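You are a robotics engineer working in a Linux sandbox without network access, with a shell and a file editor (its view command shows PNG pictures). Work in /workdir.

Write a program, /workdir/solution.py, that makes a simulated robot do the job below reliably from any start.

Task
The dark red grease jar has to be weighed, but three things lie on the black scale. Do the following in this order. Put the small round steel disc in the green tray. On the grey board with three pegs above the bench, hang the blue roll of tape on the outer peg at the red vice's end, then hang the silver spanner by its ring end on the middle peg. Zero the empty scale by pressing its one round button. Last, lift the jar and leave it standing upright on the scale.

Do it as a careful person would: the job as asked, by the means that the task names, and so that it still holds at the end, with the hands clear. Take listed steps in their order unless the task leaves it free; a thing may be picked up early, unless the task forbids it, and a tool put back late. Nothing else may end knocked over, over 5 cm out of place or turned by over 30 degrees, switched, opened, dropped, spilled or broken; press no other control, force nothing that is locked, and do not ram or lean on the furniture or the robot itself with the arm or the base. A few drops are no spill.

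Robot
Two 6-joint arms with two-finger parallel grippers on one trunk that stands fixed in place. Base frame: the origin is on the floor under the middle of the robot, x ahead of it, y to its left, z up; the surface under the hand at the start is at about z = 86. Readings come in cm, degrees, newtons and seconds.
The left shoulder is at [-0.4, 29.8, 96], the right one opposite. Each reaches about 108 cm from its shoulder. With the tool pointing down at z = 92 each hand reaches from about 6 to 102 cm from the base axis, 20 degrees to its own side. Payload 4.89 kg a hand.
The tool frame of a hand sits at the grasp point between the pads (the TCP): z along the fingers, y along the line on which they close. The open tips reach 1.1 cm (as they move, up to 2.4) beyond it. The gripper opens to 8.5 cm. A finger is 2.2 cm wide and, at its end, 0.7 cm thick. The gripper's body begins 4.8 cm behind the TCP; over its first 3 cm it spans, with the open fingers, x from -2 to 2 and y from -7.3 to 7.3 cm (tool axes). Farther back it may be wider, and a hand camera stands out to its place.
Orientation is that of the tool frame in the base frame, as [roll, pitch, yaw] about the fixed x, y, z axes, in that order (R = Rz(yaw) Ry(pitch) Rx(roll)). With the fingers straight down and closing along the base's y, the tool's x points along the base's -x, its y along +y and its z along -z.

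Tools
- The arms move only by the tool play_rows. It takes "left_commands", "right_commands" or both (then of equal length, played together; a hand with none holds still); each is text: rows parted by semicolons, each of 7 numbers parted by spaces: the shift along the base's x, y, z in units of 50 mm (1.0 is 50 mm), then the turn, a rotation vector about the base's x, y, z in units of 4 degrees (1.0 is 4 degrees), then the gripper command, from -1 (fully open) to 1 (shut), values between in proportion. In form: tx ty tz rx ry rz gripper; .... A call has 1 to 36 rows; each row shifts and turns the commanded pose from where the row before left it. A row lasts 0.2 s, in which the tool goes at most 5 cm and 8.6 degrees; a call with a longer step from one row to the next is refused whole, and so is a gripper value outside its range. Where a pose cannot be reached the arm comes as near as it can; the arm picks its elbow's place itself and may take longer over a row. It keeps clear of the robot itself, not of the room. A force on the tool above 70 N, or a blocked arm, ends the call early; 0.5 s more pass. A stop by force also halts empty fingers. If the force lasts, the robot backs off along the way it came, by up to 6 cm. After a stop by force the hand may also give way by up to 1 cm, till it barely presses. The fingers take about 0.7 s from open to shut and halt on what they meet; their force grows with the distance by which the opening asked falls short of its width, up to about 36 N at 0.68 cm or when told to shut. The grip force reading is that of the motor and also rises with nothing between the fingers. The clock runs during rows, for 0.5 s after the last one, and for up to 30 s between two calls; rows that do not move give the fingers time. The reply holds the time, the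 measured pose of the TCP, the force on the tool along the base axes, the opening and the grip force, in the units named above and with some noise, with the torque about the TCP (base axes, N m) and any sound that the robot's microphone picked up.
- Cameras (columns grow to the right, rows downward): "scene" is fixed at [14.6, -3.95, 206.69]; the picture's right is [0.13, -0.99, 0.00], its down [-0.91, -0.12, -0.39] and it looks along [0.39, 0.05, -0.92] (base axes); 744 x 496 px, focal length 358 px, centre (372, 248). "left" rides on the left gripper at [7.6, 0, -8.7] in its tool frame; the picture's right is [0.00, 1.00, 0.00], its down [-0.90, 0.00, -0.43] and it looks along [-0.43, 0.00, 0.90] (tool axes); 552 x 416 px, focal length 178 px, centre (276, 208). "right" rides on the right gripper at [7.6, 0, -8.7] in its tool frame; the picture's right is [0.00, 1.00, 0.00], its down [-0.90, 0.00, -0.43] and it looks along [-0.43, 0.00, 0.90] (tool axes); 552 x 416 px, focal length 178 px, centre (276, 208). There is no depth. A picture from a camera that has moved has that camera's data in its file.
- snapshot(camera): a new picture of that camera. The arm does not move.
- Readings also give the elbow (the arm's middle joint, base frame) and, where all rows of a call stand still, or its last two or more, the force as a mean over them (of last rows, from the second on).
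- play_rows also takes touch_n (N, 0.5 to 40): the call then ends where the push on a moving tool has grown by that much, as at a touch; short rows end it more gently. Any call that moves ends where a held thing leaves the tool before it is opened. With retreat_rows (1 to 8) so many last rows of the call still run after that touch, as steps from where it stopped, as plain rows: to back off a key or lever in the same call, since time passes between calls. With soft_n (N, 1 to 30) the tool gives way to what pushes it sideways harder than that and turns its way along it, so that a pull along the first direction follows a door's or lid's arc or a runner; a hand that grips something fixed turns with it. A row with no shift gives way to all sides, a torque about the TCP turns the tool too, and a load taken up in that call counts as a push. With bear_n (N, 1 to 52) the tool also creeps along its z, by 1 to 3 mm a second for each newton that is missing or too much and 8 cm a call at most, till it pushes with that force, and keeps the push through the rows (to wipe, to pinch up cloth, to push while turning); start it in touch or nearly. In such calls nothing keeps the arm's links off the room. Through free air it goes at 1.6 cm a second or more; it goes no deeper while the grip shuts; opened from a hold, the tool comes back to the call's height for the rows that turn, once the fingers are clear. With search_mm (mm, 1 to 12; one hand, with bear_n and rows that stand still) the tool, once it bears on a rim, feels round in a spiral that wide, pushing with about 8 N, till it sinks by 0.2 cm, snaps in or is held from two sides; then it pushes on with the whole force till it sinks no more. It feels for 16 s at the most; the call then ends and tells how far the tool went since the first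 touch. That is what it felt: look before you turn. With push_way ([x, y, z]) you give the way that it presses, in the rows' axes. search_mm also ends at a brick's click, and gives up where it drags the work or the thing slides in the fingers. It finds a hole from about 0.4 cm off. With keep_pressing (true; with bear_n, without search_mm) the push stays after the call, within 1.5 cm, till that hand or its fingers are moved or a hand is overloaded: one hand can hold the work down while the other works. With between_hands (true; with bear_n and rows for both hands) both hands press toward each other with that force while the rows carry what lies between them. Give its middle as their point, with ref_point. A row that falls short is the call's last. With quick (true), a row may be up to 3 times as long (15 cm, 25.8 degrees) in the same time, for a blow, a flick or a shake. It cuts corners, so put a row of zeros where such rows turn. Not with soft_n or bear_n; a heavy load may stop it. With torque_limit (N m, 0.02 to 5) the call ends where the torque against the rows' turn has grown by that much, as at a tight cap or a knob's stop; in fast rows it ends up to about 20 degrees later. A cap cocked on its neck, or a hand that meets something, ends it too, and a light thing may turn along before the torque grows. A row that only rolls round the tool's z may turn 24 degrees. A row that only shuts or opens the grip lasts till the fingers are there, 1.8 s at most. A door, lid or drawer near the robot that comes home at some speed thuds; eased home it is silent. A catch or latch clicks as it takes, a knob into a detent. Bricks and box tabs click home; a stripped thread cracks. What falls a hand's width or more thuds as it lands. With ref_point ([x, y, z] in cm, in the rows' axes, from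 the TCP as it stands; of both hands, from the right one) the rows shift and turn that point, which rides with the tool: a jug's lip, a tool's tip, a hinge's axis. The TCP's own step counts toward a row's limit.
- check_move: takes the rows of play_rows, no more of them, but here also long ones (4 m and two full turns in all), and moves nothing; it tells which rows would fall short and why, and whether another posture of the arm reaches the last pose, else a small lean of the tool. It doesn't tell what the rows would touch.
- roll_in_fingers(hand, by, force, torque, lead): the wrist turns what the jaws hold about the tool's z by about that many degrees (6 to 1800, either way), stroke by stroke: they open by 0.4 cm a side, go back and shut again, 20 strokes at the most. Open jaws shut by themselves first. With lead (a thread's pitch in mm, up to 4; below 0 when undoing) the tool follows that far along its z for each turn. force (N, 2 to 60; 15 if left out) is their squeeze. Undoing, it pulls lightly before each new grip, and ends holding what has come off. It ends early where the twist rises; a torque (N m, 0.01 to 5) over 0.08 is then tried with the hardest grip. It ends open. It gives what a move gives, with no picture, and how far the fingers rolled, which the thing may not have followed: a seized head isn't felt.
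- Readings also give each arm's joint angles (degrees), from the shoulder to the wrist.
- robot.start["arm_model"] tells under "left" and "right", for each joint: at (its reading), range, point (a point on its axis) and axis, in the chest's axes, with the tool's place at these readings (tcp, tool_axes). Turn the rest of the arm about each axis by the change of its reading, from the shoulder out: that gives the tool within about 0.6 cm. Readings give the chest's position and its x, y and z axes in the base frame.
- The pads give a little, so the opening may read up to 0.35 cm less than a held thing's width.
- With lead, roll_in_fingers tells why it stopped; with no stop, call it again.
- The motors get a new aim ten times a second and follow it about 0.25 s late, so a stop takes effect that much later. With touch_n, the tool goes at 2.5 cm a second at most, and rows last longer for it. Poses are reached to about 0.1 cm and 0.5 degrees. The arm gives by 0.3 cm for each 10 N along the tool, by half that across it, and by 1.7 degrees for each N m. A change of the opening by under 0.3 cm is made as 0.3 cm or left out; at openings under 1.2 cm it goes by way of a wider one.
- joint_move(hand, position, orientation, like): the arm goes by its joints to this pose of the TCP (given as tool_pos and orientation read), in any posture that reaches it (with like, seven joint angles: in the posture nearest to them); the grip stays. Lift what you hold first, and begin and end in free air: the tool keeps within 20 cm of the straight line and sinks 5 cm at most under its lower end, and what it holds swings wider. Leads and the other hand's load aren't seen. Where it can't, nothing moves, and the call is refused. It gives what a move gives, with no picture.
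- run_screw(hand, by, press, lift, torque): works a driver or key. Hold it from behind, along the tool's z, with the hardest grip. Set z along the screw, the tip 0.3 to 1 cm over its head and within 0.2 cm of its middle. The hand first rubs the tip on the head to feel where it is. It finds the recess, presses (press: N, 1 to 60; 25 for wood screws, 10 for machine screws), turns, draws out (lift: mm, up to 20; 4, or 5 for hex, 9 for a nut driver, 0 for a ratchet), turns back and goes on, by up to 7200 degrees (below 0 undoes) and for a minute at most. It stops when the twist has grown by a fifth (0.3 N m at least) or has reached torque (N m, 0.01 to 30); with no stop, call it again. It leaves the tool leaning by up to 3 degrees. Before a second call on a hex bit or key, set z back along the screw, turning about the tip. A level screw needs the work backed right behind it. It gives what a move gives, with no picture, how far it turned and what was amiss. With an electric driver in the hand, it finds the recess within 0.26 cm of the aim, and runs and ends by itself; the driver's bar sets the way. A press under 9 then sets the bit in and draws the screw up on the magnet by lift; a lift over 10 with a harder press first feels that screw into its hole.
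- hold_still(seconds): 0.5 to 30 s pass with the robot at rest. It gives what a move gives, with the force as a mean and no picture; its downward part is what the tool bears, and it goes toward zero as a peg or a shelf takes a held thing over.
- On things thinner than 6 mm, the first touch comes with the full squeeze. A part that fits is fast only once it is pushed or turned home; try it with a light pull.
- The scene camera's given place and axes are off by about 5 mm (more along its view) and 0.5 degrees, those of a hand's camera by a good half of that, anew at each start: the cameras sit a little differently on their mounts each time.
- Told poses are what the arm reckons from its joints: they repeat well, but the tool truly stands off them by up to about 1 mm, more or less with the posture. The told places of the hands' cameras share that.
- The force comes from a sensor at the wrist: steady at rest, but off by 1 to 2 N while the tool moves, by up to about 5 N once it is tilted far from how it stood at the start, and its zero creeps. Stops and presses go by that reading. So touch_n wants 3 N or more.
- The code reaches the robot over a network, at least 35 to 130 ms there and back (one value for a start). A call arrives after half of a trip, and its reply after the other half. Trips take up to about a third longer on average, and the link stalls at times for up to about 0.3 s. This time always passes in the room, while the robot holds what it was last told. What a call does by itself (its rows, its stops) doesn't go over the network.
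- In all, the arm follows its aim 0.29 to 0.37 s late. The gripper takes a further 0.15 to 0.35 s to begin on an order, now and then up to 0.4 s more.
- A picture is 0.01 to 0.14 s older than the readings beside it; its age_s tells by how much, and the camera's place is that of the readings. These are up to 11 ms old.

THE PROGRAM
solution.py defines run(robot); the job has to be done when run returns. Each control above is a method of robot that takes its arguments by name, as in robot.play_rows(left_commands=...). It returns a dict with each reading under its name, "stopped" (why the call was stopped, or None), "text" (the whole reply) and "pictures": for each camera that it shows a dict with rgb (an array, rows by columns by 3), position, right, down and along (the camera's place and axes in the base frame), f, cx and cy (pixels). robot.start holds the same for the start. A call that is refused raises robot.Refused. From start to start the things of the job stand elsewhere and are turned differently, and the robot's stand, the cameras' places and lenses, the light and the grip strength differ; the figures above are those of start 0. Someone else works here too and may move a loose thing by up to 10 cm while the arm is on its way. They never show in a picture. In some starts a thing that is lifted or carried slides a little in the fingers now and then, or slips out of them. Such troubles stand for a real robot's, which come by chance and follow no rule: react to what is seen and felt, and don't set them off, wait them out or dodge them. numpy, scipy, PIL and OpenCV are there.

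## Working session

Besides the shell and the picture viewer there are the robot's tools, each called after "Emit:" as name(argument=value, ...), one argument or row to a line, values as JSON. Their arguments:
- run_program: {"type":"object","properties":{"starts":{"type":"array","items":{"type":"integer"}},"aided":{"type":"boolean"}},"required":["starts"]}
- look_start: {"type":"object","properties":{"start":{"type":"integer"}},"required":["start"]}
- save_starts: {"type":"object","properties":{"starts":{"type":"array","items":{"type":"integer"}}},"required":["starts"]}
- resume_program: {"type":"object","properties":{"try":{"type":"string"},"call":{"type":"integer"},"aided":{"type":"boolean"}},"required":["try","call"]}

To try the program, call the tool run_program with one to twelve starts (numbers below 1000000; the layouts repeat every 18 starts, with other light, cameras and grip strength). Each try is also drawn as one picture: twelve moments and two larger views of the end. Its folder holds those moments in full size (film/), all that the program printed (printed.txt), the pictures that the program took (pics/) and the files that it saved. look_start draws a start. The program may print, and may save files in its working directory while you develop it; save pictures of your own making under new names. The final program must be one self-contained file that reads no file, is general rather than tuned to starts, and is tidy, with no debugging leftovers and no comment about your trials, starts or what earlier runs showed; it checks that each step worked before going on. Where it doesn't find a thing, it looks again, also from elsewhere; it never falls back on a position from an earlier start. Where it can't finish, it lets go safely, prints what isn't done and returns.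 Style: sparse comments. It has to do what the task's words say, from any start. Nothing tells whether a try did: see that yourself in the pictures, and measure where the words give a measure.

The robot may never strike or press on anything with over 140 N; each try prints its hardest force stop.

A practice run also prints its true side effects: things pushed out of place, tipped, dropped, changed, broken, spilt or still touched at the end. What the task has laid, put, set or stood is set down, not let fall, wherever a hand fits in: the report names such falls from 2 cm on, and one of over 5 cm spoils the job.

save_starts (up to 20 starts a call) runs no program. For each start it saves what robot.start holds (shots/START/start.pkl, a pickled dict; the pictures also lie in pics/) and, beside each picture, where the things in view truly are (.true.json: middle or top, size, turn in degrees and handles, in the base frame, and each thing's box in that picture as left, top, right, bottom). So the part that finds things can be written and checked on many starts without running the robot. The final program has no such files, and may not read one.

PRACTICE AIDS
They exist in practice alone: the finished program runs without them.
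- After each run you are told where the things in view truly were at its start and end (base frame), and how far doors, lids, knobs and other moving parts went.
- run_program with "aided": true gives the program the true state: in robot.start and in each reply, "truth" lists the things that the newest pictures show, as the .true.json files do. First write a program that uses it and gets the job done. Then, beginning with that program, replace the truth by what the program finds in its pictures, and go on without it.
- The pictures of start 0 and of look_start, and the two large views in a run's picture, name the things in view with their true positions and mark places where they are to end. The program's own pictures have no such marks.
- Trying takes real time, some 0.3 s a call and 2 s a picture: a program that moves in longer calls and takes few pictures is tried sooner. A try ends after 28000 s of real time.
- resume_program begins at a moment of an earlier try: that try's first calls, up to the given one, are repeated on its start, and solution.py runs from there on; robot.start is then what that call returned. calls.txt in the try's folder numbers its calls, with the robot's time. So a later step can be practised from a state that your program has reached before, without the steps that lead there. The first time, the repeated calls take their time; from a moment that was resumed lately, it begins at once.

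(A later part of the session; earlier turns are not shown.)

```bash
cd /workdir && wc -l dev/p1_vision.py dev/p2_job.py && cat dev/p2_job.py | sed -n 1,420p
```

```text
  375 dev/p1_vision.py
  796 dev/p2_job.py
 1171 total


# ---------------------------------------------------------------- the arms

class Setback(Exception):
    """Something went wrong that another try may put right."""


class Slip(Setback):
    """The held thing has left the fingers."""


class Failure(Exception):
    """The job cannot be finished."""


def wrap(degrees):
    return (degrees + 180) % 360 - 180


def tool_axes(spin, lift):
    """Pointing down with the camera toward the robot, then spun about the vertical, then raised to point ahead."""
    return Rotation.from_euler('zy', [spin, -lift], degrees=True).as_matrix() @ np.diag([-1.0, 1.0, -1.0])


def tips(opening):
    """The point between the fingertips in the tool's axes; they swing forward as they shut."""
    return UP * (np.sqrt(5.715 ** 2 - (opening / 2 - 0.5) ** 2) - 3.3)


WIDE_OPEN, WRIST = 8.5, 24.2
CAMERA = np.array([7.6, 0.0, -8.7])


class Arm:
    def __init__(self, robot, side):
        self.robot, self.side = robot, side
        self.mat = mat_colour(robot.start['pictures'][side])
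        self.mirror = -1 if side == 'left' else 1
        self.foot = 6 - 42j * self.mirror
        self.asked, self.load, self.grip, self.clicked = WIDE_OPEN, None, None, False
        self.read(robot.start)

    def read(self, reply):
        def reading(name):
            return np.array(reply[f'{self.side}_{name}'], float)

        self.position, self.force, self.opening = reading('tool_pos'), reading('ft_force'), float(reading('opening'))
        self.axes = Rotation.from_euler('xyz', reading('orientation'), degrees=True).as_matrix()
        self.clicked |= 'click' in reply.get('text', '').partition('heard:')[2]
        self.bearing, *_, roll = self.mirror * reading('joint angles')
        self.lift = np.degrees(np.arctan2(self.axes[0, 2], -self.axes[2, 2]))
        level = Rotation.from_euler('y', self.lift, degrees=True).apply(-self.axes[:, 0])
        self.spin = self.bearing - roll + wrap(np.angle(flat(level), deg=True) - self.bearing + roll)
        if self.load and ('left the tool' in (reply.get('stopped') or '') or self.opening < self.grip.width - 0.6):
            raise Slip(f'the {self.load.name} slipped out of the fingers')

    def point(self, at):
        return self.position + self.axes @ at

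    def play(self, rows, **options):
        grip = 1 - 2 * self.asked / WIDE_OPEN
        text = ';'.join(' '.join(f'{value:.5f}' for value in (*row, grip)) for row in rows)
        reply = self.robot.play_rows(**{f'{self.side}_commands': text}, **options)
        self.read(reply)
        return reply['stopped']

    def move(self, place, spin=None, lift=None, at=np.zeros(3), step=4.0, touch=None):
        """Takes the tool's point `at` straight to a place. Tells whether a touch of so many newtons ended it."""
        start = np.r_[self.point(at), self.spin, self.lift]
        goal = np.r_[place, self.spin if spin is None else spin, self.lift if lift is None else lift]
        way, angle = np.linalg.norm((goal - start)[:3]), np.linalg.norm((goal - start)[3:])
        count = 1 + int(max(way / step, angle / 7, (way + np.radians(angle) * np.linalg.norm(at)) / 4.2))
        poses = np.linspace(start, goal, count + 1)[1:]
        for first in range(0, count, 36):
            rows, position, axes = [], self.position, self.axes
            for pose in poses[first:first + 36]:
                next_axes = tool_axes(*pose[3:])
                shift = pose[:3] - next_axes @ at - position
                twist = Rotation.from_matrix(next_axes @ axes.T).as_rotvec(degrees=True)
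                shift *= min(1, 4.9 / (np.linalg.norm(shift) + 1e-9))
                twist *= min(1, 8.4 / (np.linalg.norm(twist) + 1e-9))
                rows.append(np.r_[shift / 5, twist / 4])
                position, axes = position + shift, Rotation.from_rotvec(twist, degrees=True).as_matrix() @ axes
            stopped = self.play(rows, **({'touch_n': touch} if touch else {}))
            if stopped and not touch:
                raise Setback(f'the {self.side} arm was stopped on its way')
            if stopped:
                break
        if np.abs(goal[3:] - [self.spin, self.lift]).max() < 1.5:
            self.spin, self.lift = goal[3:]
        return bool(stopped)

    def shift(self, by, **options):
        return self.move(self.position + by, **options)

    def roll(self, spin):
        count = 1 + int(abs(spin - self.spin) / 20)
        if self.play([np.r_[0, 0, 0, self.axes[:, 2] * (self.spin - spin) / count / 4]] * count):
            raise Setback(f'the {self.side} hand was stopped while turning')

    def lower(self, least, most, force=3.0, step=0.1):
        """Sinks gently till it touches. Tells whether that was after a way between the two given."""
        top = self.position
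        for _ in range(2):
            if not self.move(top - most * UP, step=step, touch=force):
                return False
            if top[2] - self.position[2] >= least:
                return True
        return False

    def set_opening(self, width):
        self.load = None
        if width != self.asked:
            self.asked = width
            self.play([np.zeros(6)])

    def rest(self, seconds):
        self.read(self.robot.hold_still(seconds=seconds))

    def view(self, picture=None):
        picture = picture or self.robot.snapshot(camera=self.side)['pictures'][self.side]
        half, tip = self.opening / 2, tips(self.opening)[2]
        pad = 1.4, [(half - 0.3, tip + 0.3), (half + 1.1, tip + 0.3), (half - 0.3, tip - 3.8), (half + 2.2, tip - 3.8)]
        links = 1.9, [(half - 0.4, tip - 3.9), (half + 2.4, tip - 3.9), (7, -6.5), (1, -5.5), (5, -9)]
        palm = 2.5, [(-4, -5.5), (4, -5.5), (-4, -9), (4, -9)]
        bodies = [np.array([(x, side * y, z) for x in (-depth, depth) for y, z in corners])
                  for depth, corners in (pad, links, palm) for side in (1, -1)]
        return View(picture, self.mat, [self.position + body @ self.axes.T for body in bodies])

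    def parts(self, opening):
        """The hand and its load as rows of x, y, z in the tool's axes, a radius, and the reach below that point."""
        half, tip = opening / 2, tips(opening)[2]
        parts = [(0, 0, -9, 4.2, 4.2), (0, 0, -15, 4.5, 4.5), (0, 0, -24, 7, 7),
                 (8.2, 0, -9.5, 2, 2), (-4.5, 0, -9.5, 1.5, 1.5)]
        for side in (1, -1):
            parts += [(x, side * (half + 0.4), tip, 0.45, 0) for x in (-0.7, 0, 0.7)]
            parts += [(0, side * (half + 1.2), tip - 4.5, 1.6, 1.6), (0, side * 5.3, -6.3, 2, 1.5)]
        if self.load:
            parts += [(x - self.grip.offset, 0, tip + self.grip.height, self.load.radius, 0) for x in self.load.spine]
        return np.array(parts)

    def spare_reach(self, position, axes):
        """How much farther the upper arm and the forearm could stretch, in their upright plane."""
        wrist = position - WRIST * axes[:, 2]
        span = flat(wrist) - self.foot
        out = np.sqrt(max(abs(span) ** 2 - 13.35 ** 2, 0))
        pointing = (flat(axes[:, 2]) * (out + 13.35j * self.mirror) / span).real + 1j * axes[2, 2]
        return 81.7 - abs(out + 1j * (wrist[2] - 96) - 10j * pointing / abs(pointing))

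    def park(self):
        self.shift(UP * max(0, BENCH + 32 - self.position[2]))
        self.move(xyz(self.foot + 24, BENCH + 49), 0, 0)


# ---------------------------------------------------------------- the things

# The fingertips' height over the thing's underside, and their offset along it from its middle.
Grip = namedtuple('Grip', 'width opening height offset')


class Thing:
    def __init__(self, name, shape, pixel, yaws, score, height, radius=0.0, grip=None, spine=(0.0,)):
        self.name, self.shape, self.pixel, self.yaws, self.score = name, shape, pixel, yaws, score
        self.height, self.radius, self.grip, self.spine = height, radius, grip, np.array(spine)


SCALE = Thing('scale', SCALE_SHAPE, 0.22, range(-180, 180, 6), 0.54, PAN_HEIGHT)
TRAY = Thing('tray', TRAY_SHAPE, 0.25, range(0, 180, 8), 0.58, TRAY_RIM)
JAR = Thing('jar', JAR_SHAPE, 0.16, (0,), 0.52, JAR_HEIGHT, JAR_RADIUS, Grip(4.0, 7.0, 13.5, 0))
DISC = Thing('disc', DISC_SHAPE, 0.19, (0,), 0.73, 1.0, 1.6, Grip(3.17, 4.8, 0.1, 0))
TAPE = Thing('tape', TAPE_SHAPE, 0.13, (0,), 0.6, 1.9, 3.1, Grip(6.1, 7.8, 0.15, 0))
SPANNER = Thing('spanner', SPANNER_SHAPE, 0.15, range(-180, 180, 3), 0.54, 0.9, 1.2, Grip(1.34, 3.2, 0, 0),
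                np.linspace(-7.5, 7.5, 11))
DEEP_GRIP = Grip(1.34, 3.2, 0.35 - PAN_HEIGHT, RING_AT - SPANNER_HOOP.lever)
NEIGHBOURS = {DISC: (TAPE, SPANNER), TAPE: (SPANNER,)}

# The way of a hoop's middle from the peg's tip, with the hoop's lift; and how far it then sinks onto the peg.
Hanging = namedtuple('Hanging', 'hoop route sink release shape below yaws score')
HANGING = {
    TAPE: Hanging(TAPE_HOOP, np.array([(-2.2, 0, -0.45, 82), (3.6, 0, -0.45, 84)]),
                  (0.9, 2.9), WIDE_OPEN, TAPE_SHAPE, 1.4, (0,), 0.35),
    SPANNER: Hanging(SPANNER_HOOP, np.array([(*(-1.5 * PEG_SLOPE), 61), (*(0.7 * PEG_SLOPE), 63), (1.35, 0, -0.9, 75),
                                             (2.0, 0, -0.95, 82), (2.8, 0, -0.95, 84)]),
                     (-0.3, 1.2), 3.5, HUNG_SPANNER_SHAPE, 7.9, range(-15, 16, 3), 0.3)}
BOARD_SPIN = 173
BOARD_VIEWS = (60, -24, 138, 60), (60, 4, 138, 60), (62, -18, 130, 80), (62, 16, 130, 80), (56, -6, 146, 70)
BOARD_AXES = np.array([[0.0, 0.0, -1.0], [0.0, 1.0, 0.0], [1.0, 0.0, 0.0]])
STANCES = [(spin, 0) for spin in range(-90, 91, 10)] + [(0, 25), (0, 38)]
WORKSPACE = grid(60, 52, 1.0)
TRIES = 12


def inside(spot, size, places, margin=0.0):
    local = (places - spot.place) / turn(spot.yaw)
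    return (abs(local.real) < size[0] / 2 + margin) & (abs(local.imag) < size[1] / 2 + margin)


def locate(thing, view, near, radius, base, yaws, allowed=None):
    """A spanner that is off the pan may lean on its edge, and is then seen higher up."""
    rises = (0, 1.2) if thing is SPANNER and base == BENCH else (0,)
    return best(match([view], thing.shape, near, radius, base + rise, thing.pixel, yaws, allowed)
                for rise in rises)._replace(base=base)


def bumps(thing, spot):
    """A thing as upright cylinders: rows of x, y, radius and top."""
    if thing is SCALE:
        pieces = [(box(*np.subtract(PAN_SIZE, 2 * inset))[0][::3], inset, PAN_HEIGHT) for inset in (1.5, 4.5)]
        pieces += [(BUTTON_AT, 0.8, PAN_HEIGHT + 0.25)]
    elif thing is TRAY:
        pieces = [(box(*TRAY_SIZE)[0][::2], 0.25, TRAY_RIM)]
    elif thing is JAR:
        pieces = [(0j, 5.3, 11.5), (0j, 3.6, 13.5), (0j, 2.3, JAR_HEIGHT)]
    else:
        pieces = [(thing.spine, thing.radius, thing.height)]
    return np.array([(place.real, place.imag, radius, spot.base + top) for places, radius, top in pieces
                     for place in np.atleast_1d(spot.place + places * turn(spot.yaw))])


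def gaps(parts, position, axes, columns):
    """The level and the upright gap between each part of a hand and each cylinder."""
    centres = position + parts[:, :3] @ axes.T
    level = abs(flat(centres)[:, None] - flat(columns)) - parts[:, 3:4] - columns[:, 2]
    return level, (centres[:, 2] - parts[:, 4])[:, None] - columns[:, 3]


# ---------------------------------------------------------------- the job

class Job:
    def __init__(self, robot):
        self.robot = robot
        self.left, self.right = Arm(robot, 'left'), Arm(robot, 'right')
        self.scene_mat = mat_colour(robot.start['pictures']['scene'])
        self.heights = np.zeros(WORKSPACE.shape)
        self.where, self.pegs, self.front = {}, {}, np.inf
        self.setbacks, self.missed, self.insets = 0, np.inf, [1.15, 0.65]

    # ------------------------------------------------------------ knowing the room

    def survey(self):
        pictures = self.robot.start['pictures']
        views = [View(pictures['scene'], self.scene_mat)] + [arm.view(pictures[arm.side]) for arm in self.arms]
        guesses = {thing: match(views, thing.shape, 58, 52, BENCH, 0.4, thing.yaws) for thing in (SCALE, TRAY, JAR)}
        self.left.park()
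        arm = self.right
        for *place, lift in BOARD_VIEWS:
            arm.move(place, BOARD_SPIN, lift)
            views.append(arm.view())
            score, pegs = find_pegs(views[-2:]) if len(views) > 4 else (0, None)
            if score > 0.4:
                break
        else:
            raise Failure('the three pegs were not found')
        red = plan(views, 'red', xyz(WORKSPACE, BENCH + 5))
        vice = [(red * np.exp(-abs(WORKSPACE - flat(peg)) / 12)).sum() for peg in pegs[::2]]
        if max(vice) < 2 * min(vice) + 1:
            raise Failure('the red vice was not found')
        self.pegs = {SPANNER: self.measure_peg(pegs[1]), TAPE: self.measure_peg(pegs[2 * np.argmax(vice)])}
        self.front = min(peg[0] for peg in self.pegs.values())
        self.leave_board(arm)
        for y in (-24, 8):
            arm.move([self.front - 30, y, BENCH + 32], BOARD_SPIN, 25)
            views.append(arm.view())
        self.heights = carve(views, WORKSPACE)
        for thing, guess in guesses.items():
            self.note(thing, guess)

    @property
    def arms(self):
        return self.left, self.right

    def measure_peg(self, guess):
        """Seen with the hand turned as it will be for hanging, so that the camera's mounting error drops out."""
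        arm, views = self.right, []
        for offset in ((-4, 6, 0), (-4, -6, 0), (-6, 4, 3), (-6, -4, -2)):
            arm.move(guess + offset, BOARD_SPIN, 62, at=CAMERA + 10.7 * UP)
            arm.rest(0.5)
            views.append(arm.view())
            if len(views) > 1:
                score, peg = fit_outline(views, peg_outline, guess, 1.4)
                if score > 0.45:
                    return fit_outline(views, peg_outline, peg, 0.4)[1]
        raise Failure('a peg could not be made out from close by')

    def note(self, thing, spot):
        self.where[thing] = spot
        size = {SCALE: PAN_SIZE, TRAY: TRAY_SIZE, JAR: (10, 10)}.get(thing)
        if size and spot.score >= thing.score:
            self.heights[inside(spot, size, WORKSPACE, 2.5)] = 0

    def spot(self, thing, view, near, radius, yaws=None):
        def on_scale(places):
            return inside(self.where[SCALE], PAN_SIZE, places)

        surfaces = [(BENCH, None)] if thing in (SCALE, TRAY) else \
            [(BENCH + PAN_HEIGHT, on_scale), (BENCH, lambda places: ~on_scale(places))]
        return best(locate(thing, view, near, radius, base, yaws or thing.yaws, allowed) for base, allowed in surfaces)

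    def still_there(self, thing, view, radius):
        """The thing where it was last seen, give or take the radius, or None."""
        last = self.where[thing]
        yaws = [last.yaw + 3 * k for k in range(-2, 3)] if len(thing.yaws) > 1 else thing.yaws
        seen = locate(thing, view, last.place, radius + 0.5, last.base, yaws)
        needed = (0.7 if thing is SPANNER else 0.85) * thing.score
        return seen if seen.score >= needed and abs(seen.place - last.place) <= radius else None

    def scene(self):
        return View(self.robot.snapshot(camera='scene')['pictures']['scene'], self.scene_mat)

    def glance(self, *views):
        """Keeps track of the jar and the tray, which stand in the hand's way."""
        for thing in (JAR, TRAY):
            seen = best(self.spot(thing, view, self.where[thing].place, 13) for view in views)
            if seen.score >= thing.score and abs(seen.place - self.where[thing].place) > 2.5:
                self.note(thing, seen)

    def search_places(self, thing):
        last = self.where.get(thing, self.where[SCALE]).place
        yield last
        views = [self.scene()]
        hint = best(match(views, thing.shape, 58, 52, base, 0.3, thing.yaws) for base in (BENCH, BENCH + PAN_HEIGHT))
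        if hint.score >= 0.8 * thing.score:
            yield hint.place
        stations = [x + 1j * y for x in np.linspace(28, self.front - 6, 5) for y in (-32, -12, 8, 28)]
        yield from sorted(stations, key=lambda place: abs(place - last))

    def find(self, arm, thing):
        """Looks from straight above where the thing was, then farther and farther off."""
        distance = {SCALE: 32, JAR: 37}.get(thing, 26)
        for count, place in enumerate(self.search_places(thing)):
            needed = thing.score
            for _ in range(3):
                view = self.look(arm, place, distance)
                seen = self.spot(thing, view, place, 15)
                if thing is SPANNER and count == 0 and seen.score < 0.85 * needed and self.lay_flat(arm, view, place):
                    continue
                centred, place = abs(seen.place - place) < (2 if thing is JAR else 6), seen.place
                if centred and seen.score >= needed:
                    self.note(thing, seen)
                    return view
                if centred or seen.score < 0.75 * thing.score:
                    break
                needed = thing.score * (0.88 if seen.score >= thing.score else 1)
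        raise Failure(f'the {thing.name} was not found')

    # ------------------------------------------------------------ getting about

    def columns(self, skip=()):
        solid = ndimage.binary_opening(self.heights > 0, np.ones((3, 3)))
        tops = ndimage.grey_dilation(self.heights * solid, 3)[::2, ::2]
        fixed = np.c_[xyz(WORKSPACE[::2, ::2][tops > 0], 1.5), BENCH + tops[tops > 0]]
        return np.vstack([fixed] + [bumps(thing, spot) for thing, spot in self.where.items() if thing not in skip])

    def spare(self, arm, position, axes):
        """Below zero where the arm falls short, or its wrist could rise into the pegs."""
        return min(arm.spare_reach(position, axes) - 1, self.front - 9 - (position - WRIST * axes[:, 2])[0])

    def crowding(self, arm, place, spin, lift, opening, columns):
        """How little room the hand has with its fingertips at a place."""
        axes = tool_axes(spin, lift)
        position = place - axes @ tips(opening)
        taller = columns[columns[:, 3] > place[2] - 0.05]
        room = np.maximum(*gaps(arm.parts(opening), position, axes, taller)).min(1, initial=1.5)
        return ((1.5 - room) ** 2).sum() + 1e3 * max(0, -self.spare(arm, position + 5 * UP, axes))

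    def stance(self, arm, place, opening, options, skip=()):
        """Of the given spins and lifts, the one that leaves the hand most room."""
        columns = self.columns(skip)
        return min(options, key=lambda option: self.crowding(arm, place, *option, opening, columns)
                   + 0.002 * abs(option[0]) + 0.6 * option[1])

    def rise_needed(self, arm, poses, at, skip):
        columns, parts, rise = self.columns((arm.load, *skip)), arm.parts(arm.opening), 0.0
        for *place, spin, lift in poses:
            axes = tool_axes(spin, lift)
            level, upright = gaps(parts, place - axes @ at, axes, columns)
            rise = max(rise, (1.3 - upright)[level < 1.3].max(initial=0))
        return rise

    def leave_board(self, arm):
        if arm.position[0] > self.front - 16:
            arm.shift([self.front - 16 - arm.position[0], 0, 0])

    def travel(self, arm, place, spin, lift, at, skip=()):
        """Up, across and down, no higher than what stands on the way asks for."""
        goal = np.r_[place, spin, lift]
        if arm.lift > 45:
            self.leave_board(arm)
            height = BENCH + 28 - (tool_axes(spin, lift) @ (tips(0) - at))[2]
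            arm.move([min(place[0], self.front - 22), place[1], height], spin, lift, at)
        start = np.r_[arm.point(at), arm.spin, arm.lift]
        poses = np.linspace(start, goal, 25)
        poses[:, 2] = max(start[2], goal[2])
        poses[:, 2] += self.rise_needed(arm, poses, at, skip)
        if poses[0, 2] > start[2] + 0.3:
            arm.move(poses[0, :3], at=at, step=2)
        arm.move(poses[-1, :3], spin, lift, at, step=2.5 if arm.load else 4)
        tight = self.rise_needed(arm, [goal], at, skip) > 1.3
        if poses[-1, 2] > goal[2] + 0.3 and arm.move(place, spin, lift, at, *((0.5, 8) if tight else (2.5,))):
            raise Setback('the hand met something on its way down')

    def look(self, arm, place, distance):
        at, target = CAMERA + distance * UP, xyz(place, BENCH)

        def pose(spin, lift):
            return target + UP * self.rise_needed(arm, [(*target, spin, lift)], at, ())

        def shortfall(option):
            axes = tool_axes(*option)
            return max(0, -self.spare(arm, pose(*option) - axes @ at, axes))

        spin, lift = min([(0, 0), (0, 15), (0, 25), (0, 38)], key=shortfall)
        self.travel(arm, pose(spin, lift), spin, lift, at)
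        return arm.view()

    # ------------------------------------------------------------ picking up and setting down

    def grip_point(self, thing, grip):
        spot = self.where[thing]
```

```bash
cd /workdir && cat dev/p2_job.py | sed -n 420,800p
```

```text
        spot = self.where[thing]
        return xyz(spot.place + grip.offset * turn(spot.yaw), spot.base + grip.height)

    def ring_spin(self, arm, yaw):
        """With the spanner's ring under the camera, within the wrist's range."""
        return arm.bearing + np.clip(wrap(yaw + 180 - arm.bearing), -170, 170)

    def stances(self, arm, thing):
        if thing is SPANNER:
            return [(self.ring_spin(arm, self.where[thing].yaw), lift) for lift in (0, 15, 25)]
        return STANCES

    def pick(self, arm, thing):
        if thing is DISC or self.setbacks and thing is not JAR:
            self.find(arm, SCALE)
        view = self.find(arm, thing)
        if thing is not JAR and abs(self.where[thing].place - self.missed) < 1.2:
            self.drag_clear(arm, thing, np.arange(0, 360, 30))
            view = self.find(arm, thing)
        self.glance(view, self.scene())
        for neighbour in NEIGHBOURS.get(thing, ()):
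            seen = self.spot(neighbour, view, self.where[SCALE].place, 13)
            if seen.score >= neighbour.score:
                self.note(neighbour, seen)
        spot, grip, stances = self.where[thing], thing.grip, self.stances(arm, thing)
        if thing is JAR:
            lean = spot.place - match([view], BELLY_SHAPE, spot.place, 2.5, spot.base, JAR.pixel).place
            if abs(lean) > 0.45:
                # With one side up on an edge, the jar's cap stands higher and is taken across the lean.
                grip = grip._replace(height=grip.height + min(abs(lean), 1.1))
                stances = [(np.angle(lean ** 2, deg=True) / 2, 0)]
        if thing is SPANNER and spot.base == BENCH:
            columns = self.columns((thing,))
            grip = min((grip._replace(offset=offset) for offset in np.arange(-4.5, 4.6, 0.5)),
                       key=lambda option: 0.05 * abs(option.offset)
                       + self.crowding(arm, self.grip_point(thing, option), *stances[0], grip.opening, columns))
        self.missed = spot.place
        self.grasp(arm, thing, grip, stances)
        self.missed = np.inf

    def lay_flat(self, arm, view, near):
        """Tips the spanner over if it has come to stand on its narrow edge. Tells whether it had."""
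        seen = match([view], EDGEWISE_SHAPE, near, 15, BENCH, SPANNER.pixel, range(0, 180, 3))
        if seen.score < 0.68:
            return False
        self.note(SPANNER, seen)
        self.drag_clear(arm, SPANNER, seen.yaw + np.array([90, -90]))
        return True

    def drag_clear(self, arm, thing, bearings):
        """Slides a flat thing, under the shut fingertips, to where it lies level and the fingers have room."""
        spot, scale, columns = self.where[thing], self.where[SCALE], self.columns((thing,))
        spine = spot.place + thing.spine * turn(spot.yaw)
        stance = self.stance(arm, xyz(spot.place, spot.base + thing.height), 0, self.stances(arm, thing), (thing,))

        def cost(way):
            surface = spot.base if inside(scale, PAN_SIZE, spot.place + way, -1.8) else BENCH
            return 0.5 * abs(way) + np.mean([self.crowding(arm, place, *stance, thing.grip.opening, columns)
                                             for place in xyz(spine + way, surface + 0.1)])

        way = min(np.outer((3, 6), turn(bearings)).ravel(), key=cost)
        steps = round(abs(way))
        arm.set_opening(0)
        self.travel(arm, xyz(spot.place, BENCH + PAN_HEIGHT + 3), *stance, tips(0))
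        for _ in range(steps):
            if not arm.lower(-0.3, 5.5, force=4) or arm.shift(xyz(way / steps, -0.15), step=0.25, touch=15):
                break
        arm.shift(3 * UP, step=1)

    def grasp(self, arm, thing, grip, stances):
        """Comes down in stages, looking at each whether the thing is still there, and shuts the fingers on it."""
        place, to_surface = self.grip_point(thing, grip), abs(grip.height) < 0.5
        spin, lift = self.stance(arm, place, grip.opening, stances, (thing,))
        arm.set_opening(grip.opening)
        at, above = tips(grip.opening if to_surface else grip.width), thing.height - grip.height + 1.0
        self.travel(arm, place + (above + 3.5) * UP, spin, lift, at)
        for leeway, height in ((1.4, above), (0.6, 0.6 * to_surface)):
            seen = self.still_there(thing, arm.view(), leeway)
            if seen is None:
                raise Setback(f'the {thing.name} does not lie as expected')
            self.note(thing, seen)
            if thing is not JAR:
                place = self.grip_point(thing, grip)
            if thing is SPANNER:
                spin += np.clip(wrap(seen.yaw + 180 - spin), -4, 4)
            if arm.move(place + height * UP, spin, lift, at, step=0.3, touch=6):
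                raise Setback(f'the hand met something over the {thing.name}')
        if to_surface:
            if not arm.lower(-0.1 - 0.03 * lift, 1.6):
                raise Setback(f'the fingers did not find the surface beside the {thing.name}')
            arm.shift(UP * (grip.height + (tips(grip.width) - at)[2]))
        arm.set_opening(0)
        if not -0.3 < arm.opening - grip.width < 0.5:
            arm.set_opening(grip.opening)
            raise Setback(f'the fingers missed the {thing.name}')
        arm.load, arm.grip = thing, grip

    def set_down(self, arm, place, surface):
        thing, grip = arm.load, arm.grip
        at = tips(grip.width)
        hover = min(arm.point(at)[2], surface + grip.height + 1.8)
        if (arm.move(xyz(place + grip.offset * turn(arm.spin + 180), hover), at=at, step=0.4, touch=8)
                or not arm.lower(-0.1, 4 if thing is SPANNER else 2.7, force=5 if thing is JAR else 3)):
            arm.shift(3 * UP, step=1)
            raise Setback(f'the {thing.name} did not come to rest where it should')
        self.where[thing] = Spot(0, place, arm.spin + 180 if thing is SPANNER else 0, surface)
        arm.set_opening(grip.opening - 0.3)
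        arm.shift((9 if thing is DISC else 5.5) * UP, step=2)

    def put_back(self, arm):
        """Sets the held thing down where it came from."""
        thing, grip = arm.load, arm.grip
        place, spot = self.grip_point(thing, grip), self.where[thing]
        stance = self.stance(arm, place, grip.opening, self.stances(arm, thing), (thing,))
        self.travel(arm, place + 4 * UP, *stance, tips(grip.width))
        self.set_down(arm, spot.place, spot.base)

    def take_spanner_deep(self, arm):
        """Slides its ring end out over the scale's edge, where the fingers can reach well past the thin shaft."""
        scale, columns = self.where[SCALE], self.columns((SCALE, SPANNER))
        ledges = [(along + side * 1j * PAN_SIZE[1] / 2, side * 90) for side in (1, -1) for along in np.arange(-3, 7.1)]
        ledges += [(PAN_SIZE[0] / 2 + 1j * along, 0) for along in np.arange(-5, 5.1)]
        ledges = [(scale.place + (edge - self.insets[0] * turn(yaw)) * turn(scale.yaw), scale.yaw + yaw)
                  for edge, yaw in ledges]

        def cost(ledge):
            place, spin = ledge[0], self.ring_spin(arm, ledge[1])
            grips = xyz(place, BENCH + PAN_HEIGHT), xyz(place + DEEP_GRIP.offset * turn(ledge[1]), BENCH + 0.5)
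            return (sum(self.crowding(arm, grip, spin, 0, DEEP_GRIP.opening, columns) for grip in grips)
                    + 0.1 * abs(place - self.where[SPANNER].place) + 0.01 * abs(spin - arm.spin)
                    + abs(wrap(ledge[1] + 180 - spin)))

        place, yaw = min(ledges, key=cost)
        on_pan = self.where[SPANNER].base > BENCH
        arm.shift((0.4 if on_pan else 3) * UP, step=1)
        self.travel(arm, xyz(place, BENCH + PAN_HEIGHT + (0.4 if on_pan else 1.8)), self.ring_spin(arm, yaw), 0,
                    tips(SPANNER.grip.width), (SCALE,) * on_pan)
        self.set_down(arm, place, BENCH + PAN_HEIGHT)
        try:
            self.grasp(arm, SPANNER, DEEP_GRIP, self.stances(arm, SPANNER))
        except Setback:
            self.insets.reverse()
            raise
        arm.shift(3 * UP, step=1)
        middle = scale.place + PAN_MIDDLE * turn(scale.yaw) + DEEP_GRIP.offset * turn(yaw) / 2
        self.travel(arm, xyz(middle, arm.position[2]), arm.spin, arm.lift, np.zeros(3), (SCALE,))

    def recover(self, setback):
        """Leaves the hands empty and free."""
        for arm in self.arms:
            if arm.load and not isinstance(setback, Slip):
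                with contextlib.suppress(Setback):
                    self.put_back(arm)
            if arm.load:
                self.where[arm.load] = Spot(0, flat(arm.point(tips(0))), 0, BENCH)
                arm.set_opening(arm.grip.opening)
            if arm.lift < 45 and arm.position[2] < BENCH + 25:
                arm.shift(5 * UP, step=1.5)

    def persist(self, step):
        for self.setbacks in range(TRIES):
            try:
                return step()
            except Setback as setback:
                print(f'Trying again: {setback}.')
                self.recover(setback)
        raise Failure(f'it went wrong {TRIES} times')

    # ------------------------------------------------------------ the steps

    def store_disc(self):
        arm, floor = self.right, BENCH + TRAY_FLOOR
        if self.setbacks > 3 and self.disc_in_tray(arm):
            return
        self.pick(arm, DISC)
        arm.shift(3 * UP, step=1)
        for _ in range(3):
            place = xyz(self.where[TRAY].place, floor)
            stance = self.stance(arm, place, DISC.grip.opening, STANCES, (DISC,))
            self.travel(arm, place + 9 * UP, *stance, tips(DISC.grip.width))
            tray = self.still_there(TRAY, arm.view(), 2.0)
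            if tray:
                break
            self.find(arm, TRAY)
        else:
            raise Setback('the tray does not stay in place')
        self.note(TRAY, tray)
        self.set_down(arm, tray.place, floor)
        view = arm.view()
        if not (self.still_there(TRAY, view, 1.5) and self.still_there(DISC, view, 1.5)) and not self.disc_in_tray(arm):
            raise Setback('the disc is not in the tray')

    def disc_in_tray(self, arm):
        self.find(arm, TRAY)
        self.find(arm, DISC)
        return inside(self.where[TRAY], TRAY_SIZE, self.where[DISC].place, -1)

    def hang(self, thing):
        arm, peg, way = self.right, self.pegs[thing], HANGING[thing]
        self.pick(arm, thing)
        if thing is SPANNER:
            self.take_spanner_deep(arm)
        else:
            arm.shift(3 * UP, step=1)
        hold = Hold(0, tips(arm.grip.width) + [way.hoop.lever, 0, arm.grip.height - thing.height / 2], 0)
        sweep = [(*arm.position, spin, arm.lift) for spin in np.linspace(arm.spin, BOARD_SPIN, 25)]
        rise = self.rise_needed(arm, sweep, np.zeros(3), ())
        if rise > 0.3:
            arm.shift(rise * UP, step=2.5)
        arm.roll(BOARD_SPIN)
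        arm.shift(UP * max(0, BENCH + 27 - arm.position[2]), step=3.5)
        self.leave_board(arm)
        try:
            for _ in range(4):
                hold = self.aim(arm, way, peg, hold)
                if self.thread(arm, way, peg, hold):
                    break
            else:
                raise Setback(f'the {thing.name} would not go on its peg')
        except Slip as slip:
            if arm.point(hold.middle)[0] < peg[0] - 1:
                raise
            print(f'At the peg {slip}.')
        arm.set_opening(way.release)
        arm.shift([-10, 0, -2 * (thing is SPANNER)], step=2)
        self.where[thing] = Spot(0, flat(peg) - 6, 0, BENCH)
        if not any(self.hangs(arm, thing, side) for side in (0, 5, -5)):
            raise Setback(f'the {thing.name} does not hang on its peg')
        del self.where[thing]

    def in_hand(self, arm):
        return arm.view().within(arm.position, arm.axes)

    def carry_hoop(self, arm, hold, pose, **options):
        """Takes the hoop to a pose, with the hand raised further where the arm would fall short."""
        for lift in np.arange(min(pose[3] - hold.pivot, 86), 86.1):
            axes = tool_axes(BOARD_SPIN, lift)
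            if arm.spare_reach(pose[:3] - axes @ hold.middle, axes) > 0.25:
                break
        return arm.move(pose[:3], BOARD_SPIN, lift, hold.middle, **options)

    def aim(self, arm, way, peg, hold):
        """Measures the hoop against the bare board, then again right before the peg's tip."""
        start = np.r_[peg, 0] + way.route[0]
        self.carry_hoop(arm, hold, start + [-1.5, -4, 0, 0], step=3.2)
        hold = track_hoop(self.in_hand(arm), way.hoop, hold, 20, 1.2)
        for _ in range(4):
            if hold.score < 0.42 or abs(hold.pivot) > 26:
                raise Setback('it sits badly in the fingers')
            self.carry_hoop(arm, hold, start, step=1.5)
            last, hold = hold, track_hoop(self.in_hand(arm), way.hoop, hold, 8, 0.6)
            if hold.score >= 0.42 and abs(flat(hold.middle - last.middle)) < 0.2:
                return hold
        raise Setback('it keeps sliding in the fingers')

    def thread(self, arm, way, peg, hold):
        """Follows the peg, yielding to what pushes sideways, and lets it take the weight; or backs out again."""
        def seated():
            return fit_hoop(self.in_hand(arm), way.hoop, hold.middle, hold.pivot, 0.3).score > 0.33

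        route = np.r_[peg, 0] + way.route
        poses = np.vstack([np.linspace(a, b, 2 + int(np.linalg.norm((b - a)[:3]) / 0.7))[1:]
                           for a, b in zip(route, route[1:])])
        self.carry_hoop(arm, hold, route[0])
        free, give, passed = arm.force, np.zeros(4), [route[0]]
        for pose in poses:
            passed.append(pose + give)
            stopped = self.carry_hoop(arm, hold, passed[-1], step=0.2, touch=12)
            push = arm.force - free
            if stopped or push[0] < -7:
                break
            if np.hypot(*push[1:]) > 2.5:
                give[1:3] += np.clip(0.025 * push[1:], -0.2, 0.2)
        else:
            if seated() and arm.lower(*way.sink, step=0.08):
                return True
        for pose in passed[::-1]:
            self.carry_hoop(arm, hold, pose, step=0.4, touch=15)
        return False

    def hangs(self, arm, thing, side):
        peg, way = self.pegs[thing], HANGING[thing]
        if side:
            arm.move(peg + [-11, side, -5], BOARD_SPIN, 80)
        view = arm.view().within(peg + [0, 0, PEG_BEND[2]], BOARD_AXES)
        return any(match([view], way.shape, -way.below, 2.5, -depth, 0.12, way.yaws).score > way.score
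                   for depth in (4.5, 3, 6))

    def shows_zero(self, view):
        width = text_width(view, self.where[SCALE])
        return width is not None and width < 3.4

    def zero_scale(self):
        arm, top = self.right, BENCH + PAN_HEIGHT
        view = self.find(arm, SCALE)
        self.glance(view, self.scene())
        scale = self.where[SCALE]
        if not self.shows_zero(view):
            for thing in (DISC, TAPE, SPANNER, JAR):
                seen = self.spot(thing, view, scale.place, 13)
                if seen.score >= thing.score and seen.base > BENCH:
                    raise Failure(f'the {thing.name} is on the scale')
        place = scale.place + BUTTON_AT * turn(scale.yaw)
        arm.set_opening(0)
        self.travel(arm, xyz(place, top + 6), *self.stance(arm, xyz(place, top + 0.4), 0, STANCES), tips(0))
        button = match([arm.view()], BUTTON_SHAPE, place, 1.6, top, 0.08, (scale.yaw,))
        if button.score < 0.55:
            raise Setback('the button is not where it should be')
        arm.clicked = False
        for force in (10, 16, 22, 32):
            if (arm.move(xyz(button.place, top + 1.0), at=tips(0), step=0.4, touch=6)
                    or not arm.lower(0.6, 2.8, force=force, step=0.08)):
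                raise Setback('the button was not felt')
            arm.shift((5 if arm.clicked else 1.5) * UP, step=1)
            if arm.clicked:
                break
        else:
            raise Setback('the button did not click')
        arm.rest(2.5)
        if not (self.shows_zero(arm.view()) or self.shows_zero(self.find(arm, SCALE))):
            raise Setback('the scale does not show zero')

    def weigh_jar(self):
        def spare(arm):
            return min(arm.spare_reach(xyz(self.where[thing].place, BENCH + 24), tool_axes(0, 0))
                       for thing in (JAR, SCALE))

        self.glance(self.scene())
        arm, other = self.right, self.left
        if spare(self.right) < min(4, spare(self.left)):
            arm, other = other, arm
        if other.position[2] < BENCH + 45:
            other.park()
        self.pick(arm, JAR)
        arm.shift(3.6 * UP, step=1)
        scale, top = self.where[SCALE], BENCH + PAN_HEIGHT
        seen = self.spot(SCALE, arm.view(), scale.place, 12, [scale.yaw + 5 * k for k in range(-6, 7)])
        if seen.score >= SCALE.score and abs(seen.place - scale.place) > 1.5:
            scale = seen
            self.note(SCALE, seen)
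        place = scale.place + PAN_MIDDLE * turn(scale.yaw)
        cap = xyz(place, top + JAR.grip.height)
        stance = self.stance(arm, cap, JAR.grip.width, [(arm.spin, 0), (0, 0)], (JAR, SCALE))
        self.travel(arm, cap + 1.8 * UP, *stance, tips(JAR.grip.width))
        self.set_down(arm, place, top)
        view = self.find(arm, JAR)
        if abs(self.where[JAR].place - place) > 2.5 or self.shows_zero(view):
            raise Setback('the jar does not stand on the pan')

    def withdraw(self):
        for arm in self.arms:
            if arm.lift > 45:
                self.leave_board(arm)
            if arm.position[2] < BENCH + 45 or arm.lift > 45:
                arm.park()


def run(robot):
    job = Job(robot)
    steps = [('put the disc in the tray', job.store_disc),
             ('hang the tape on the outer peg', lambda: job.hang(TAPE)),
             ('hang the spanner on the middle peg', lambda: job.hang(SPANNER)),
             ('zero the scale', job.zero_scale),
             ('stand the jar on the scale', job.weigh_jar)]
    try:
        job.survey()
        while steps:
            job.persist(steps[0][1])
            del steps[0]
    except (Failure, Setback, robot.Refused) as error:
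        print(f'Giving up: {error}. Not done: {"; ".join(name for name, _ in steps)}.')
        with contextlib.suppress(Setback, robot.Refused):
            job.recover(error)
    with contextlib.suppress(Setback, robot.Refused):
        job.withdraw()
    if not steps:
        print('Done.')
```

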